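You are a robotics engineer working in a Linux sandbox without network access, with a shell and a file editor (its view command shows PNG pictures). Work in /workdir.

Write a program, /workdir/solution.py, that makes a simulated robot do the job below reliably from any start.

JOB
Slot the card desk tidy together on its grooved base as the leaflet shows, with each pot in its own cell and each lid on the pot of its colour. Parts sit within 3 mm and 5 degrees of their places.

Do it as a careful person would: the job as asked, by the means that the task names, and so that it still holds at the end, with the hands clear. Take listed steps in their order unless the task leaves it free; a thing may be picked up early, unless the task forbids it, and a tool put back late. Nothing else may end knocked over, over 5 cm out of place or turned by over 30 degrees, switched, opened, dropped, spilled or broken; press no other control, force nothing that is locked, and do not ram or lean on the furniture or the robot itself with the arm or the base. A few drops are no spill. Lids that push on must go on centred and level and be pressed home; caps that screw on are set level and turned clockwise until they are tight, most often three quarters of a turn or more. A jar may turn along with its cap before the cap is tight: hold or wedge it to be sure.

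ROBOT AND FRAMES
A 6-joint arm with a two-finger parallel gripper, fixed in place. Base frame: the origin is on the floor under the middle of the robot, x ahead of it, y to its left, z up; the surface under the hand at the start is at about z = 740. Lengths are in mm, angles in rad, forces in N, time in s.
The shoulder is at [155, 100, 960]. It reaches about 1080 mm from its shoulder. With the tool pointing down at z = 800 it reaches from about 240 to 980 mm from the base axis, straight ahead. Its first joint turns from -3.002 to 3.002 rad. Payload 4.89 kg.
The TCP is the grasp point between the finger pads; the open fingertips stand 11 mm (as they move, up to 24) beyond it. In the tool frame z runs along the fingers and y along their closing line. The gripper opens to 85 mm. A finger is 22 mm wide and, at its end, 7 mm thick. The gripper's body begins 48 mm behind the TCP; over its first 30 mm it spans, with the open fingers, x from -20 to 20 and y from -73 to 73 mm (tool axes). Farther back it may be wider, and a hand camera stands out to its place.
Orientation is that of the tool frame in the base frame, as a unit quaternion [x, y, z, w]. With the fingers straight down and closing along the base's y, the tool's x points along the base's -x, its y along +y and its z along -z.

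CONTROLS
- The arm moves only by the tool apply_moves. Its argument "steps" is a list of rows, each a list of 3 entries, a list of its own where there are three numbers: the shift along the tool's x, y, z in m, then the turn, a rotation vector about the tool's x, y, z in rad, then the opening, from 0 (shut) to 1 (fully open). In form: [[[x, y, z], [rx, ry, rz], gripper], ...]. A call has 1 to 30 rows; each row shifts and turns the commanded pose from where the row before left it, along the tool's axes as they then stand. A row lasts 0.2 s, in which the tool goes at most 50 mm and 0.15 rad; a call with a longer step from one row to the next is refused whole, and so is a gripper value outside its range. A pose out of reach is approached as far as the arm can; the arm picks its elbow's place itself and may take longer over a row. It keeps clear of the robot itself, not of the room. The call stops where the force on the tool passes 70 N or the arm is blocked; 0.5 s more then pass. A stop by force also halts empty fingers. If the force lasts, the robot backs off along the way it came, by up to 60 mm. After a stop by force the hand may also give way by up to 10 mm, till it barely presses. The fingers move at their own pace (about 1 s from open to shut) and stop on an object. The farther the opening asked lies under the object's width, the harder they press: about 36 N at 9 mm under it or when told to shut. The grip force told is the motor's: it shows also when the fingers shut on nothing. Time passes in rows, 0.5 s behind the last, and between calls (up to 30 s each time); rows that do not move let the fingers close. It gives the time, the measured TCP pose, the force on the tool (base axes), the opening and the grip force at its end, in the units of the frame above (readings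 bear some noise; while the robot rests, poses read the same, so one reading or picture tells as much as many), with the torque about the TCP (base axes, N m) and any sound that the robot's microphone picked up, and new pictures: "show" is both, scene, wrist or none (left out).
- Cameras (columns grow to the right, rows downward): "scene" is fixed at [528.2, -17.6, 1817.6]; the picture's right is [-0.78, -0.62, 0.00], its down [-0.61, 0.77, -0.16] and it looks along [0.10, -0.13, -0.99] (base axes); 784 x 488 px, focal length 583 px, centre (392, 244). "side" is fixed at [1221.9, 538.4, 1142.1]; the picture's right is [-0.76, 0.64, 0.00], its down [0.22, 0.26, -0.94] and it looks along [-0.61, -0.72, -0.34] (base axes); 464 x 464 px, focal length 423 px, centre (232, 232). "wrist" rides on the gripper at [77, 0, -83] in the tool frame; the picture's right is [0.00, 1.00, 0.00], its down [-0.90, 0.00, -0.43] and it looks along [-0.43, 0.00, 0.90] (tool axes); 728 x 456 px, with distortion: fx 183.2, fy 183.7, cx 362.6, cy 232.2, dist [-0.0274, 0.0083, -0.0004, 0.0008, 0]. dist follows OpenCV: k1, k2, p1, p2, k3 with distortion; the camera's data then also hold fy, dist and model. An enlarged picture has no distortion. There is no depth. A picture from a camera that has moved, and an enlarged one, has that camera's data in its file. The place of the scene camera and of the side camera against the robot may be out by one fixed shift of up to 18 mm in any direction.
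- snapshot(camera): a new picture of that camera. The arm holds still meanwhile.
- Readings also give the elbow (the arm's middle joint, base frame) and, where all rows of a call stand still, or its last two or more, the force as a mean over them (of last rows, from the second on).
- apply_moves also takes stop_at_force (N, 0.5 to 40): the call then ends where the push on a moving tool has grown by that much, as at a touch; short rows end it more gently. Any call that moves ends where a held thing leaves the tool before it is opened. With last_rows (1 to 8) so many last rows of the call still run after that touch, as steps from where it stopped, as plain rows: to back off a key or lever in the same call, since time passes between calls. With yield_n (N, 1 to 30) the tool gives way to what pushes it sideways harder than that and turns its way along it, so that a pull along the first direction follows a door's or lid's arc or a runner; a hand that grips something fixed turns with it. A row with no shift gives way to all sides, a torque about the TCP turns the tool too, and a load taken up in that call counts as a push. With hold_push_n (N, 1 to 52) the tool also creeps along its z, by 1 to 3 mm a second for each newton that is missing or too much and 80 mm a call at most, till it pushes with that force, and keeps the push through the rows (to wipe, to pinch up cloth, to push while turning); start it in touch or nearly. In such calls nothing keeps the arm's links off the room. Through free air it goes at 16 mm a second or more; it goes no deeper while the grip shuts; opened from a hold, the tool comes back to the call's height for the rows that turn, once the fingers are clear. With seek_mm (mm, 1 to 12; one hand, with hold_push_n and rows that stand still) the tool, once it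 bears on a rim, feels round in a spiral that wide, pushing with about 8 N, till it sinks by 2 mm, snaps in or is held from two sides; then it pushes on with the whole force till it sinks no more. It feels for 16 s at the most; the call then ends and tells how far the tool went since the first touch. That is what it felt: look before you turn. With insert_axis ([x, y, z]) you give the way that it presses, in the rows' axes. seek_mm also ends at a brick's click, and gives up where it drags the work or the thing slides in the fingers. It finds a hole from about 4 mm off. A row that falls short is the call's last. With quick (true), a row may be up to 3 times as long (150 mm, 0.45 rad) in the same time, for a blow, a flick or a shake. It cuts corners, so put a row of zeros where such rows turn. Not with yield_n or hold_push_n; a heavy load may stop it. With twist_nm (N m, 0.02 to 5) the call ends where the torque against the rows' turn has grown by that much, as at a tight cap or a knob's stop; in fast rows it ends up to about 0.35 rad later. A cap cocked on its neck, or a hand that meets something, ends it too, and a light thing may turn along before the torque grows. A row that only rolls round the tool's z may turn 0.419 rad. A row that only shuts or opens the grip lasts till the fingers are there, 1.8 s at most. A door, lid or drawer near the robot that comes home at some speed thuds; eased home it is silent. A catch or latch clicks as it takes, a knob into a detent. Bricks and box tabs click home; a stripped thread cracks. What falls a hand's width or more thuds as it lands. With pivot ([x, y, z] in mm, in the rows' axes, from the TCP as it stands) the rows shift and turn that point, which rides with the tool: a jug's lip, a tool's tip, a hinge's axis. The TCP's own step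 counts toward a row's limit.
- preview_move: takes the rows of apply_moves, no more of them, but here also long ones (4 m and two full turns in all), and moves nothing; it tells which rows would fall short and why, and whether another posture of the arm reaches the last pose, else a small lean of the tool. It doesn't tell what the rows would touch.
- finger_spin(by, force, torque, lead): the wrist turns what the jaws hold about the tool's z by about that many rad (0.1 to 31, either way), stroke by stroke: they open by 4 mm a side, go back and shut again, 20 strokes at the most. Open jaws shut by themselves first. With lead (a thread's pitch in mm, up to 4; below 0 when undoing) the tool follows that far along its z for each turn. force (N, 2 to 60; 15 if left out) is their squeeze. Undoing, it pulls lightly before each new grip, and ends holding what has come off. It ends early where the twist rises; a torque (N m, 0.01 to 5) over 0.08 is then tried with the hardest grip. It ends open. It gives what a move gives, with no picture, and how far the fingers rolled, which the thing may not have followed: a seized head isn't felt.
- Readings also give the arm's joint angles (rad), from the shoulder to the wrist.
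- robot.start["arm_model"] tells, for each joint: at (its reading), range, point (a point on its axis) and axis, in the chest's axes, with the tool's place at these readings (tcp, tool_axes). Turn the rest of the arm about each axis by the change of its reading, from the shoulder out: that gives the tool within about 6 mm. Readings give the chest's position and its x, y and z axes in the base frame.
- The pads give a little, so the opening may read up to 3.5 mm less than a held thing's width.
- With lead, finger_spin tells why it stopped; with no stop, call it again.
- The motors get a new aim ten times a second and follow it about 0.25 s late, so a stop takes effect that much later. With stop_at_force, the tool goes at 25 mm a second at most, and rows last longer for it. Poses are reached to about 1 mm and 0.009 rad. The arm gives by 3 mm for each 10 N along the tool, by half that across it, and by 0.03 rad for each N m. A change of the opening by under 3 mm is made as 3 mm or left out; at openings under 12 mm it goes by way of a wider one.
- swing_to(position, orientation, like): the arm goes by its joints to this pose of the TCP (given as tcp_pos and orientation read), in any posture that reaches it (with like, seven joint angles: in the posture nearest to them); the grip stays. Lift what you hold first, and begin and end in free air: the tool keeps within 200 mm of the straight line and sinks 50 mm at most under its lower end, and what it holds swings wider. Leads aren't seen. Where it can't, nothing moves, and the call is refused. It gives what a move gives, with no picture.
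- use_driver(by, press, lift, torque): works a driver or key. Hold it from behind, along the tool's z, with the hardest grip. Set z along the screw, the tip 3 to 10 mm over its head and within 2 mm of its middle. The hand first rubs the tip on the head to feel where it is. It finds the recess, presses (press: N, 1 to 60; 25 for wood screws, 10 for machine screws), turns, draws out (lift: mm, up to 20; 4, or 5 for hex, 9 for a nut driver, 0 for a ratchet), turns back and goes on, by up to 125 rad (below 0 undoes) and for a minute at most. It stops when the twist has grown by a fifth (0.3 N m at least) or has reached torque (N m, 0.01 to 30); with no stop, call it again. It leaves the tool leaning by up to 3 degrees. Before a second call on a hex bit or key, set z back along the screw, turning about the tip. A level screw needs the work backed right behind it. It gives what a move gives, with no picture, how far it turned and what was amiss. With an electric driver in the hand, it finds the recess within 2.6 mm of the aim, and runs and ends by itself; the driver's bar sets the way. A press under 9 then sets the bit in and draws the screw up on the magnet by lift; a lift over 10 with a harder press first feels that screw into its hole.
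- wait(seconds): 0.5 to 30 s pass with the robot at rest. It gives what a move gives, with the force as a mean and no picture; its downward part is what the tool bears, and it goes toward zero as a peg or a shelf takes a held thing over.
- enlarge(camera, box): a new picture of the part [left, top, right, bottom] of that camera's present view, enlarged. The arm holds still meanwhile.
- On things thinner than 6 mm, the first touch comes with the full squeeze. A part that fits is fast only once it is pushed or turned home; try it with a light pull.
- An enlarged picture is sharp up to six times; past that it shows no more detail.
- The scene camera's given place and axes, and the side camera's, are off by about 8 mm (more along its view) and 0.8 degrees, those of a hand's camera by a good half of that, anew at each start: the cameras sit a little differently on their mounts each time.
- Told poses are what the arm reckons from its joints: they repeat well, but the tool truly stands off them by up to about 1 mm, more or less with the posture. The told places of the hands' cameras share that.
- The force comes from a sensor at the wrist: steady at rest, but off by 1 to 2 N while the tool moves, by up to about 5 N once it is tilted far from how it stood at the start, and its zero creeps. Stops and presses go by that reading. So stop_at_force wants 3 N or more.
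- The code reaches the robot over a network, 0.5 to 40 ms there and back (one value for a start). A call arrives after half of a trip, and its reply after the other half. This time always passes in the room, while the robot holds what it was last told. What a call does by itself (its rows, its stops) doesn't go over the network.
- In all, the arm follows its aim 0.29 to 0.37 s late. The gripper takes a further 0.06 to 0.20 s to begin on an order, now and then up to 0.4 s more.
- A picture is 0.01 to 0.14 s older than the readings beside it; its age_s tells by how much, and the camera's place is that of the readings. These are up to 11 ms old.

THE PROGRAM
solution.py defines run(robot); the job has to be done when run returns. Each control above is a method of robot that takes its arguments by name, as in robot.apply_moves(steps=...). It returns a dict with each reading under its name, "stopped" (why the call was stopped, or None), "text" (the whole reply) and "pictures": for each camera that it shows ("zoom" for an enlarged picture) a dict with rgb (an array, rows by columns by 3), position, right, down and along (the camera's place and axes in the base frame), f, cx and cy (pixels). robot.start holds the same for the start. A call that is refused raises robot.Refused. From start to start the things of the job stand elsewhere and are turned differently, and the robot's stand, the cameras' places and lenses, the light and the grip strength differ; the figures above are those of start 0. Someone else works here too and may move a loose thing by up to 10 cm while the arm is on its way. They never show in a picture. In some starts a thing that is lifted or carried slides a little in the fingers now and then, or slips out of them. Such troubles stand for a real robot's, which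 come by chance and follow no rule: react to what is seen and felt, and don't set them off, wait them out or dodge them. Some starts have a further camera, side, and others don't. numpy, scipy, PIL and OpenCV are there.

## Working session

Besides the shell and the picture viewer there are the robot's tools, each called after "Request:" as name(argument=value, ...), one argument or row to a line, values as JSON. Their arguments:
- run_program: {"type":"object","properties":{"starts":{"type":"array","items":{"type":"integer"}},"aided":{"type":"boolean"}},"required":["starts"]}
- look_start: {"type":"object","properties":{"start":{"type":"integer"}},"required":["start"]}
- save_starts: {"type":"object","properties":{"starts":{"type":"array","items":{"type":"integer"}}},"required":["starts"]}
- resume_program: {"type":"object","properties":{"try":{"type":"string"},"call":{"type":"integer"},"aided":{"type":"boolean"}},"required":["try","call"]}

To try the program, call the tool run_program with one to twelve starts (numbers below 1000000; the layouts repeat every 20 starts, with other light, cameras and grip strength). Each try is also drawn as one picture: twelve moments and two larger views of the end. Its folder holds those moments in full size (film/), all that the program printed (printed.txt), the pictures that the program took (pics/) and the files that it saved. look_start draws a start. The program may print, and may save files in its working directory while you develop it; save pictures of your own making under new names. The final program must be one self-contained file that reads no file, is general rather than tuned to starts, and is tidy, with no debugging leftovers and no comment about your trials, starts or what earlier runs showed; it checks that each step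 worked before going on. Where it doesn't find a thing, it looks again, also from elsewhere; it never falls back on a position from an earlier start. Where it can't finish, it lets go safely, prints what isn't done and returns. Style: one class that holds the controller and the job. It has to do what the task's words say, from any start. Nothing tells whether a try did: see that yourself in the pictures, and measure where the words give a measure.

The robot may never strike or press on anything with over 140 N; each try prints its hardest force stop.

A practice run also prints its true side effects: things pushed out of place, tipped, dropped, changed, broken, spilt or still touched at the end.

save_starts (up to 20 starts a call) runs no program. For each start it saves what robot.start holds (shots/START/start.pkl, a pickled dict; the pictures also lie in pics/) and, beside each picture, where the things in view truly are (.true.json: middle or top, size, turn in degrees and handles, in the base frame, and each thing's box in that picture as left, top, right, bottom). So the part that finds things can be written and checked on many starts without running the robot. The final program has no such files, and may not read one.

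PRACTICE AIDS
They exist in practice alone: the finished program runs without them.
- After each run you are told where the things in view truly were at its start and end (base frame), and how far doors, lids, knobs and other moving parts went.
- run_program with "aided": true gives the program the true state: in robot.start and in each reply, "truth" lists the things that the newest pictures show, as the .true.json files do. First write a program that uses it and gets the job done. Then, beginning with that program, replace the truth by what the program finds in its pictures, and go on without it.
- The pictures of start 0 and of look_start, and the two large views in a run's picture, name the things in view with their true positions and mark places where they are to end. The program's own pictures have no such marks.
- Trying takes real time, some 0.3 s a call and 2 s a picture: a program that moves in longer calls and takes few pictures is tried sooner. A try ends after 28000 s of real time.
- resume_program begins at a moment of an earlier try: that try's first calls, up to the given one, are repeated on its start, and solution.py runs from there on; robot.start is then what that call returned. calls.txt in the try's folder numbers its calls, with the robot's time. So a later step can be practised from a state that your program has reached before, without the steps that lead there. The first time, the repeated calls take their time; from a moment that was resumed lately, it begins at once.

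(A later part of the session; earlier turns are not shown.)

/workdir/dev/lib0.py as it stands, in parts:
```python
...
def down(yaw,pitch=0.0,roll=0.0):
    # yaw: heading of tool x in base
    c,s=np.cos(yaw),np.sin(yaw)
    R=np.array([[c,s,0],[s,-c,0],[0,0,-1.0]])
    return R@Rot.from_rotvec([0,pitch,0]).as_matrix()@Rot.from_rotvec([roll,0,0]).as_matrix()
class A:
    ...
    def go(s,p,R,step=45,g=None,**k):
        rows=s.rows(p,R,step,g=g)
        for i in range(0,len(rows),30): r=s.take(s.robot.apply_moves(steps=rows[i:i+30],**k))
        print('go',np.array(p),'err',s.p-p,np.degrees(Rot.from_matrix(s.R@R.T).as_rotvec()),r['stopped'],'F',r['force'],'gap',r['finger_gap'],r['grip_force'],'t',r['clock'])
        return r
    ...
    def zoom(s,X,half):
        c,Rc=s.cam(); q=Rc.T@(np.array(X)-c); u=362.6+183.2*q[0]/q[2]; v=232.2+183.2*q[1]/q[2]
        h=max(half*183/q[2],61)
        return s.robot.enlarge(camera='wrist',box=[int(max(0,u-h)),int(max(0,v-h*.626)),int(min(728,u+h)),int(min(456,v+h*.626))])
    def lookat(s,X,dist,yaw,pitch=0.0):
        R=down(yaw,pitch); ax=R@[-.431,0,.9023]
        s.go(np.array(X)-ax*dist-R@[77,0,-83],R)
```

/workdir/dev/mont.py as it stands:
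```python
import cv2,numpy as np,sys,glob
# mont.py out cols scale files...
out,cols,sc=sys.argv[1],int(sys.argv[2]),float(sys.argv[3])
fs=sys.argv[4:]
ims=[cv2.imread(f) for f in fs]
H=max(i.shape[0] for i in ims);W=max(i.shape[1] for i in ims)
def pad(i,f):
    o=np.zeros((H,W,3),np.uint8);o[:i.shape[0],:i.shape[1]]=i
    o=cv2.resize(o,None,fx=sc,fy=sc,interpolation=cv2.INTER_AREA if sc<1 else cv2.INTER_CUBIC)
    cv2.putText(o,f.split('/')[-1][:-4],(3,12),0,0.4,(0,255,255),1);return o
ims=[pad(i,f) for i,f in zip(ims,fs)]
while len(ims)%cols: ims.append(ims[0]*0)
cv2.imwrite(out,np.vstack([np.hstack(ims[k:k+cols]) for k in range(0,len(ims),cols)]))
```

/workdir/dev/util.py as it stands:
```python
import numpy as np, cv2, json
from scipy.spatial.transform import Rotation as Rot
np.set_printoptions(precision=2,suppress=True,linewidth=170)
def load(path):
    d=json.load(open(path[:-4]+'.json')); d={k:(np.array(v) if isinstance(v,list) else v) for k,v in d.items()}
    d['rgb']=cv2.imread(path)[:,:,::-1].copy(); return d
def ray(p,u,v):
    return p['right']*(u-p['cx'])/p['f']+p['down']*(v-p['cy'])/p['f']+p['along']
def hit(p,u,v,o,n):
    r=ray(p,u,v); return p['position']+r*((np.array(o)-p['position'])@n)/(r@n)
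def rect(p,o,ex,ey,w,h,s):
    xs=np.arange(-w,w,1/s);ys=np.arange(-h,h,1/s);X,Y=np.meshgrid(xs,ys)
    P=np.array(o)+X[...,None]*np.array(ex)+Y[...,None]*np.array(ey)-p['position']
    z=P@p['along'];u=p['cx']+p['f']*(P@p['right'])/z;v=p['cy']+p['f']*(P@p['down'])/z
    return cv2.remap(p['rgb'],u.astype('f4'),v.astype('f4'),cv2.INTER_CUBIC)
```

View /workdir/pics/a.png

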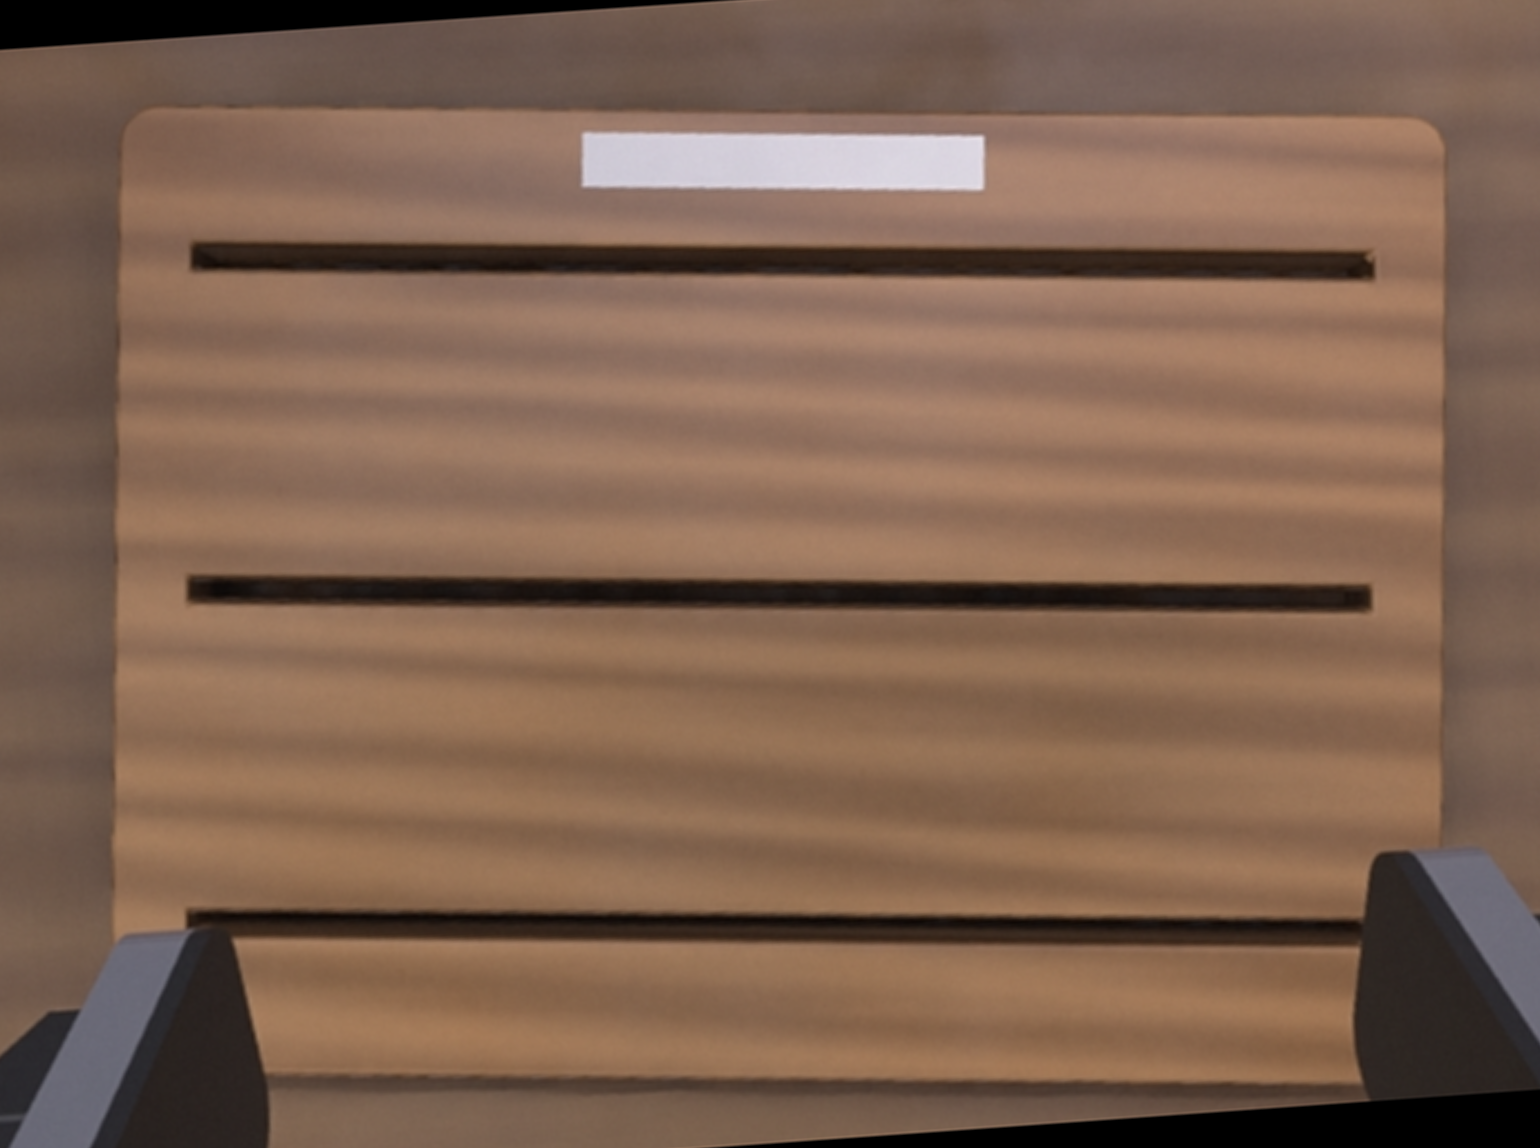

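View /workdir/pics/b.png

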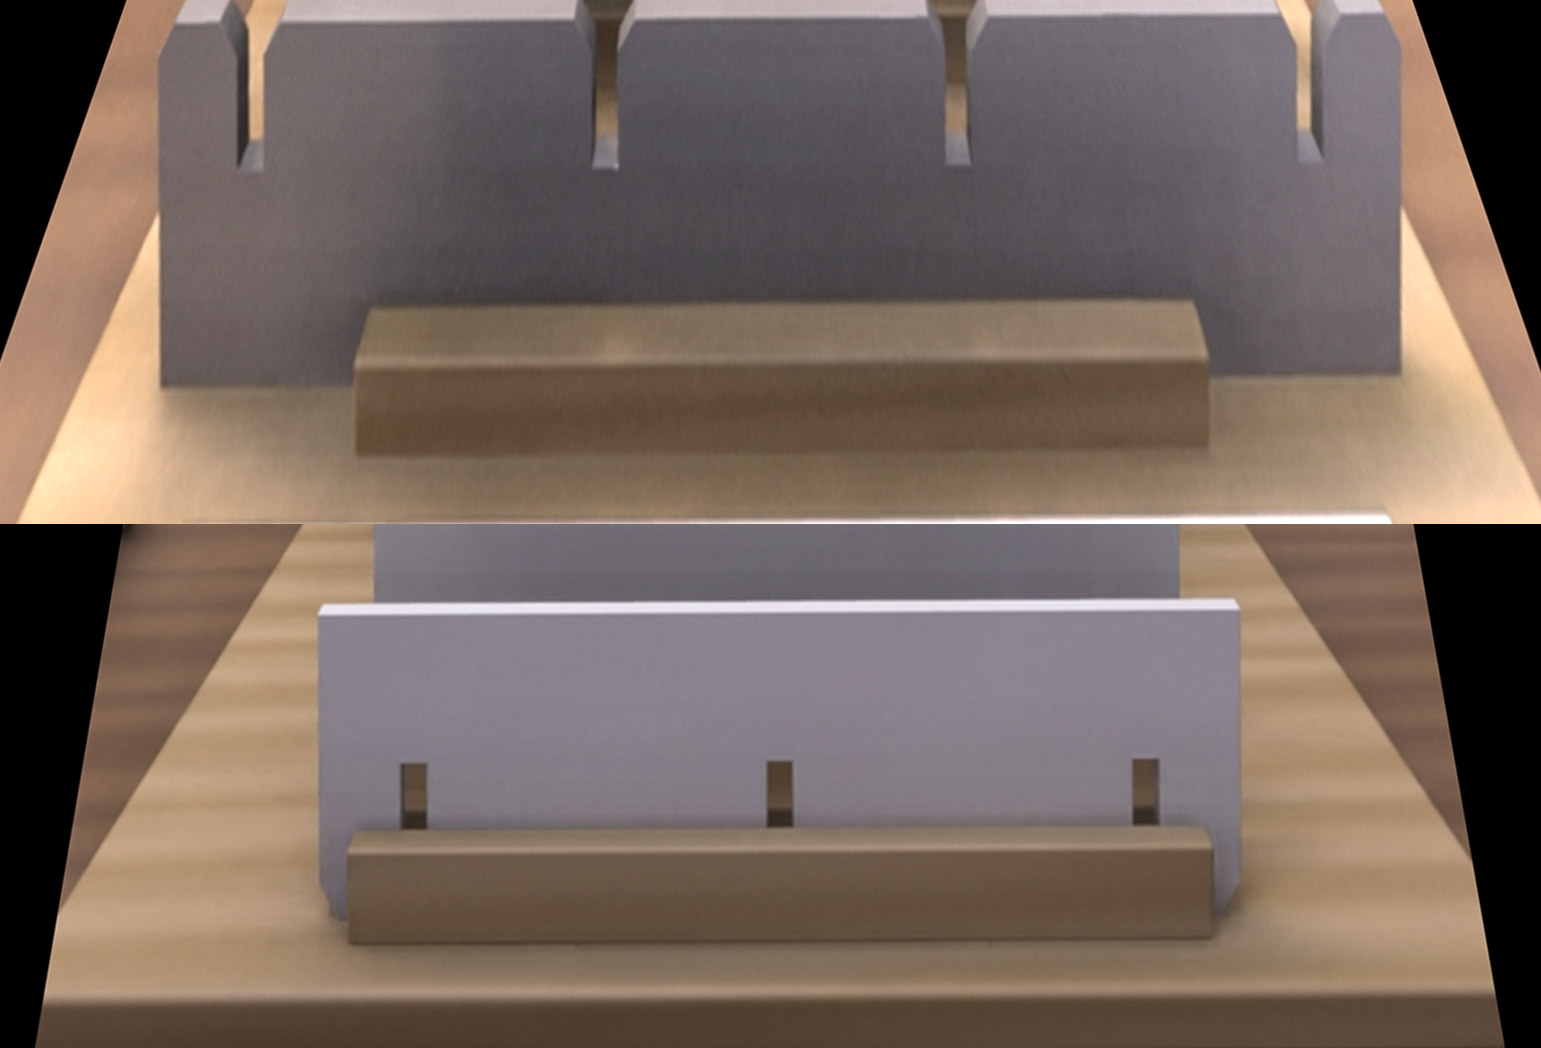

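```bash
cd /workdir
cat dev/lib0.py > solution.py; cat >> solution.py <<'E'
def run(robot):
    a=A(robot)
    pi=np.pi
    s=robot.start['pictures']['side']
    P=np.array([680,-300,930.])
    v=P+[0,0,80]-s['position'];v/=np.linalg.norm(v)
    h=np.cross(v,[0,0,1]);h/=np.linalg.norm(h);dn=np.cross(v,h)
    def shot(half):
        q=a.p-a.R[:,2]*half*0.7-s['position'];u=232+s['f']*(q@s['right'])/(q@s['along']);w=232+s['f']*(q@s['down'])/(q@s['along']);k=half*s['f']/(q@s['along'])
        robot.enlarge(camera='side',box=[int(u-k),int(w-k),int(u+k),int(w+k)])
        print('shot',a.p.tolist(),a.R.tolist())
    R=np.column_stack([v,np.cross(dn,v),dn])
    for g in (1,0.68,0.25):
        a.go(P,R,g=g);a.go(P,R);a.go(P,R);shot(130)
    R=R@Rot.from_rotvec([0,0,pi/2]).as_matrix()
    a.go(P,R);shot(130);shot(250)
    a.go([600,-400,1000],down(pi),g=1)
    B=[482,-495,758]
    log=[]
    for d,yaw,pitch in [(260,pi,0),(260,pi,.4),(200,pi*1.25,0),(260,pi*1.5,0.2),(300,pi,-.3),(220,pi*.75,0),(260,pi*.5,0),(220,pi*.5,.4),(220,pi*.25,0),(260,0,0),(400,0,0.2),(190,pi*.5,.2)]:
        a.lookat(B,d,yaw,pitch); a.zoom(B,140); log.append((a.p,a.R,a.r['joint angles']))
    pickle.dump(log,open('log.pkl','wb'))
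    a.go([450,-400,1100],down(pi/2)); robot.snapshot(camera='wrist')
    robot.enlarge(camera='wrist',box=[100,20,628,350])
E
```

```text
(no output)
```

Request:
run_program(
  starts=[1],
  aided=true,
)

```text
start 1: the program crashed; ended at 13 s after 15 calls; force stops 0; side effects: none; picture: runs/005_start1/film.png
truly, at the start (base frame, mm): grooved base middle [482.0, -495.0, 749.0], turned 176.0 degrees; long card wall middle [722.0, -527.0, 775.0], turned 180.0 degrees; long card wall middle [722.0, -561.0, 775.0], turned 180.0 degrees; long card wall middle [722.0, -595.0, 775.0], turned 180.0 degrees; short card wall middle [722.0, -391.0, 770.0], turned 180.0 degrees; short card wall middle [722.0, -425.0, 770.0], turned 180.0 degrees; short card wall middle [722.0, -459.0, 770.0], turned 180.0 degrees; short card wall middle [722.0, -493.0, 770.0], turned 180.0 degrees; teal card pot middle [392.0, -335.0, 786.0], turned -148.0 degrees; orange card pot middle [290.0, -381.0, 788.0], turned 78.0 degrees; blue card pot middle [220.0, -493.0, 778.0], turned -179.0 degrees; blue card lid middle [26.0, -367.0, 759.0], turned 118.0 degrees; red card pot middle [172.0, -689.0, 769.0], turned 61.0 degrees; red card lid middle [75.0, -563.0, 762.0], turned -121.0 degrees; yellow card pot middle [534.0, -354.0, 769.0], turned 28.0 degrees; yellow card lid middle [202.0, -300.0, 753.0], turned 122.0 degrees
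truly, at the end (base frame, mm): grooved base middle [482.0, -495.0, 749.0], turned 176.0 degrees; long card wall middle [722.0, -527.0, 775.0], turned 180.0 degrees; long card wall middle [722.0, -561.0, 775.0], turned 180.0 degrees; long card wall middle [722.0, -595.0, 775.0], turned 180.0 degrees; short card wall middle [722.0, -391.0, 770.0], turned 180.0 degrees; short card wall middle [722.0, -425.0, 770.0], turned 180.0 degrees; short card wall middle [722.0, -459.0, 770.0], turned 180.0 degrees; short card wall middle [722.0, -493.0, 770.0], turned 180.0 degrees; teal card pot middle [392.0, -335.0, 786.0], turned -148.0 degrees; orange card pot middle [290.0, -381.0, 788.0], turned 78.0 degrees; blue card pot middle [220.0, -493.0, 778.0], turned -179.0 degrees; blue card lid middle [26.0, -367.0, 759.0], turned 118.0 degrees; red card pot middle [172.0, -689.0, 769.0], turned 61.0 degrees; red card lid middle [75.0, -563.0, 762.0], turned -121.0 degrees; yellow card pot middle [534.0, -354.0, 769.0], turned 28.0 degrees; yellow card lid middle [202.0, -300.0, 753.0], turned 122.0 degrees
01  0.31 -0.2 ] None F [-0.7, -0.1, -0.2] gap 85.2 0.2 t 3.3
shot [680.5, -299.6, 930.0] [[-0.8345830084178113, -0.47402475356407325, 0.28066302761282064], [-0.4482834463039609, 0.8805070681622776, 0.15410793193769617], [-0.3201767540439486, 0.002799272189230803, -0.9473536880411092]]
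go [ 680. -300.  930.] err [-0.1 -0.6  0.1] [-0.11 -0.11  0.49] None F [-1.1, -0.1, -0.3] gap 58.3 0.1 t 4.8
go [ 680. -300.  930.] err [0.5 0.4 0. ] [ 0.01  0.31 -0.2 ] None F [-1.1, 0.0, -0.2] gap 58.3 0.1 t 5.6
go [ 680. -300.  930.] err [-1.3  0.  -0.2] [ 0.29 -0.34 -0.18] None F [-0.8, -0.1, -0.3] gap 58.3 0.1 t 6.5
shot [678.7, -300.0, 929.8] [[-0.8307592342680061, -0.4743179887039536, 0.29131004148548006], [-0.44694356975058724, 0.8803518768431049, 0.15881441495476584], [-0.3317838756435248, 0.0017373919128305104, -0.9433538261608436]]
go [ 680. -300.  930.] err [0.3 0.6 0.1] [-0.11 -0.11  0.49] None F [-1.2, -0.2, -0.1] gap 21.1 0.2 t 7.9
go [ 680. -300.  930.] err [ 0.2 -0.6  0.2] [ 0.01  0.31 -0.2 ] None F [-0.9, -0.1, -0.4] gap 21.1 0.0 t 8.8
go [ 680. -300.  930.] err [ 0.  -0.2 -0.2] [-0.14 -0.09 -0.11] None F [-1.1, -0.2, -0.1] gap 21.1 0.0 t 9.6
shot [680.0, -300.2, 929.8] [[-0.8316081795000307, -0.47536416301778384, 0.2871528309229198], [-0.4503946995911451, 0.8797844383021167, 0.1520656328748596], [-0.32491914435571084, -0.002873088900693349, -0.945737434487671]]
go [ 680. -300.  930.] err [ 0.1 -0.4 -0.2] [ 0.03 -0.1  -0.2 ] None F [-1.2, -0.3, -0.3] gap 21.1 0.1 t 12.6
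shot [680.1, -300.4, 929.8] [[-0.47391675342764145, 0.8323298369160123, 0.2874542631445375], [0.8805696049494723, 0.44806031769504245, 0.15439923104131156], [-0.0002857616747632685, 0.3262958692450497, -0.9452676467825836]]
Traceback (most recent call last):
  File "solution.py", line 54, in run
    a.go(P,R);shot(130);shot(250)
                        ~~~~^^^^^
  File "solution.py", line 48, in shot
    robot.enlarge(camera='side',box=[int(u-k),int(w-k),int(u+k),int(w+k)])
    ~~~~~~~~~~~~~^^^^^^^^^^^^^^^^^^^^^^^^^^^^^^^^^^^^^^^^^^^^^^^^^^^^^^^^^
Refused: -41 is not a number from 0 to 464
```

```bash
cd /workdir; sed -i 's/box=\[int(u-k),int(w-k),int(u+k),int(w+k)\]/box=np.clip([u-k,w-k,u+k,w+k],0,464).astype(int).tolist()/' solution.py
```

```text
(no output)
```

Request:
run_program(
  starts=[1],
  aided=true,
)

```text
start 1: the program ran to its end; ended at 43 s after 43 calls; force stops 0; side effects: none; picture: runs/006_start1/film.png
truly, at the start (base frame, mm): grooved base middle [482.0, -495.0, 749.0], turned 176.0 degrees; long card wall middle [722.0, -527.0, 775.0], turned 180.0 degrees; long card wall middle [722.0, -561.0, 775.0], turned 180.0 degrees; long card wall middle [722.0, -595.0, 775.0], turned 180.0 degrees; short card wall middle [722.0, -391.0, 770.0], turned 180.0 degrees; short card wall middle [722.0, -425.0, 770.0], turned 180.0 degrees; short card wall middle [722.0, -459.0, 770.0], turned 180.0 degrees; short card wall middle [722.0, -493.0, 770.0], turned 180.0 degrees; teal card pot middle [392.0, -335.0, 786.0], turned -148.0 degrees; orange card pot middle [290.0, -381.0, 788.0], turned 78.0 degrees; blue card pot middle [220.0, -493.0, 778.0], turned -179.0 degrees; blue card lid middle [26.0, -367.0, 759.0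], turned 118.0 degrees; red card pot middle [172.0, -689.0, 769.0], turned 61.0 degrees; red card lid middle [75.0, -563.0, 762.0], turned -121.0 degrees; yellow card pot middle [534.0, -354.0, 769.0], turned 28.0 degrees; yellow card lid middle [202.0, -300.0, 753.0], turned 122.0 degrees
truly, at the end (base frame, mm): grooved base middle [482.0, -495.0, 749.0], turned 176.0 degrees; long card wall middle [722.0, -527.0, 775.0], turned 180.0 degrees; long card wall middle [722.0, -561.0, 775.0], turned 180.0 degrees; long card wall middle [722.0, -595.0, 775.0], turned 180.0 degrees; short card wall middle [722.0, -391.0, 770.0], turned 180.0 degrees; short card wall middle [722.0, -425.0, 770.0], turned 180.0 degrees; short card wall middle [722.0, -459.0, 770.0], turned 180.0 degrees; short card wall middle [722.0, -493.0, 770.0], turned 180.0 degrees; teal card pot middle [392.0, -335.0, 786.0], turned -148.0 degrees; orange card pot middle [290.0, -381.0, 788.0], turned 78.0 degrees; blue card pot middle [220.0, -493.0, 778.0], turned -179.0 degrees; blue card lid middle [26.0, -367.0, 759.0], turned 118.0 degrees; red card pot middle [172.0, -689.0, 769.0], turned 61.0 degrees; red card lid middle [75.0, -563.0, 762.0], turned -121.0 degrees; yellow card pot middle [534.0, -354.0, 769.0], turned 28.0 degrees; yellow card lid middle [202.0, -300.0, 753.0], turned 122.0 degrees
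680. -300.  930.] err [ 0.8  0.6 -0.1] [-0.15 -0.1   0.  ] None F [-1.3, -0.3, -0.2] gap 21.1 0.0 t 9.6
shot [680.8, -299.4, 929.9] [[-0.8307199436859694, -0.4770454331840825, 0.28693558482800824], [-0.4520880786636617, 0.8788728394790153, 0.152311854943376], [-0.3248395670058974, -0.0031916616838615214, -0.9457637490426016]]
go [ 680. -300.  930.] err [-0.2 -0.2 -0.4] [ 0.09 -0.   -0.19] None F [-1.1, -0.4, -0.4] gap 21.1 0.0 t 12.7
shot [679.8, -300.2, 929.6] [[-0.47416567982291785, 0.8327542184447343, 0.2858099363922991], [0.8804345110501517, 0.4479671018772517, 0.15543663463796573], [0.0014070643022389695, 0.32533964913332636, -0.9455961785412702]]
shot [679.8, -300.2, 929.6] [[-0.47416567982291785, 0.8327542184447343, 0.2858099363922991], [0.8804345110501517, 0.4479671018772517, 0.15543663463796573], [0.0014070643022389695, 0.32533964913332636, -0.9455961785412702]]
go [ 600 -400 1000] err [-1.  -0.1  0.4] [ 0.34 -0.23  0.11] None F [-0.3, 0.0, -0.4] gap 85.2 0.0 t 15.2
go [ 446.94 -495.    909.6 ] err [-0.74 -0.8   0.4 ] [-0.11  0.    0.11] None F [0.1, 0.2, 0.2] gap 85.2 0.0 t 16.8
go [ 508.74 -495.    911.28] err [0.66 0.9  0.02] [-0.41  0.15 -0.27] None F [1.0, 0.2, 0.0] gap 85.2 0.1 t 18.1
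go [ 475.49 -501.51  855.46] err [-1.29  0.71 -0.36] [ 0.3  -0.12  0.03] None F [0.1, 0.1, 0.2] gap 85.2 0.0 t 21.2
go [ 482.   -499.24  913.54] err [ 1.3  -1.06  0.46] [-0.15  0.23 -0.1 ] None F [-0.4, 0.5, -0.6] gap 85.2 0.0 t 23.9
go [ 376.57 -495.    921.85] err [-0.07  0.2  -0.05] [ 0.13 -0.06 -0.1 ] None F [-0.7, -0.2, -0.7] gap 85.2 0.0 t 27.0
go [ 469.4  -482.4   873.51] err [-0.2   0.3  -0.11] [-0.02  0.26  0.08] None F [0.5, -0.6, -0.2] gap 85.2 0.0 t 28.8
go [ 482.   -459.94  909.6 ] err [-0.1  -0.06 -0.3 ] [ 0.08 -0.08  0.08] None F [-0.3, 0.0, 0.0] gap 85.2 0.1 t 30.7
go [ 482.   -523.57  871.33] err [ 0.2  -0.53 -0.23] [-0.16 -0.11  0.14] None F [-0.7, -0.4, -0.6] gap 85.2 0.1 t 32.0
go [ 494.6  -482.4   873.51] err [ 0.1  -0.4   0.89] [ 0.04 -0.11 -0.44] None F [-0.5, -0.1, 0.3] gap 85.2 0.1 t 34.0
go [ 517.06 -495.    909.6 ] err [ 0.14  0.7  -0.8 ] [0.   0.   0.23] None F [-0.3, 0.4, -0.3] gap 85.2 0.0 t 35.9
go [ 520.28 -495.   1049.33] err [ 0.52 -0.1   1.07] [-0.14  0.32  0.22] None F [-0.6, 0.4, -0.4] gap 85.2 0.1 t 37.4
go [ 482.   -507.78  845.65] err [ 0.7   0.48 -1.15] [ 0.15 -0.23 -0.1 ] None F [-0.1, 0.2, 0.4] gap 85.2 0.1 t 40.4
go [ 450 -400 1100] err [-0.2  0.8  0.4] [-0.   -0.16 -0.32] None F [-0.3, 0.1, -0.1] gap 85.2 0.0 t 42.5
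```

```bash
cd /workdir; ls runs/006_start1/pics/*.png | xargs -n1 basename | tr '\n' ' '; python3 - <<'E'
import sys;sys.path.insert(0,'dev')
from util import *
import glob
S=[l for l in open('runs/006_start1/printed.txt') if l.startswith('shot')]
fs=sorted(glob.glob('runs/006_start1/pics/*zoom.png'))
out=[]
for k,(l,f) in enumerate(zip(S,fs)):
    i=l.index(']');p=np.array(eval(l[5:i+1]));R=np.array(eval(l[i+1:].strip()))
    ex=R[:,1] if k<3 else R[:,0]
    if k==4: s=1.5;w=200;h=240;c=180
    else: s=3;w=100;h=120;c=80
    im=rect(load(f),p-R[:,2]*c,ex,R[:,2],w,h,s)
    im=(255*(im/255.)**0.55).astype('u1').copy()
    st=20 if k<4 else 50
    for x in range(-w,w+1,st):
        cv2.line(im,(int((x+w)*s),0),(int((x+w)*s),2000),(0,255,0) if x else (255,0,0),1);cv2.putText(im,str(x),(int((x+w)*s),12),0,.4,(255,0,0))
    for z in range(-400,41,st):
        y=int((z+c+h)*s);cv2.line(im,(0,y),(2000,y),(0,255,0) if z else (255,0,0),1);cv2.putText(im,str(z),(0,y),0,.4,(255,0,0))
    out.append(im)
out.append(out[0]*0)
cv2.imwrite('pics/a.png',np.vstack([np.hstack(out[:3]),np.hstack(out[3:])])[:,:,::-1])
E
```

```text
000_scene.png 000_side.png 000_wrist.png 004_zoom.png 009_zoom.png 013_zoom.png 016_zoom.png 017_zoom.png 020_zoom.png 023_zoom.png 025_zoom.png 028_zoom.png 030_zoom.png 032_zoom.png 035_zoom.png 037_zoom.png 039_zoom.png 042_zoom.png 044_zoom.png 046_zoom.png 049_wrist.png 050_zoom.png 
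```

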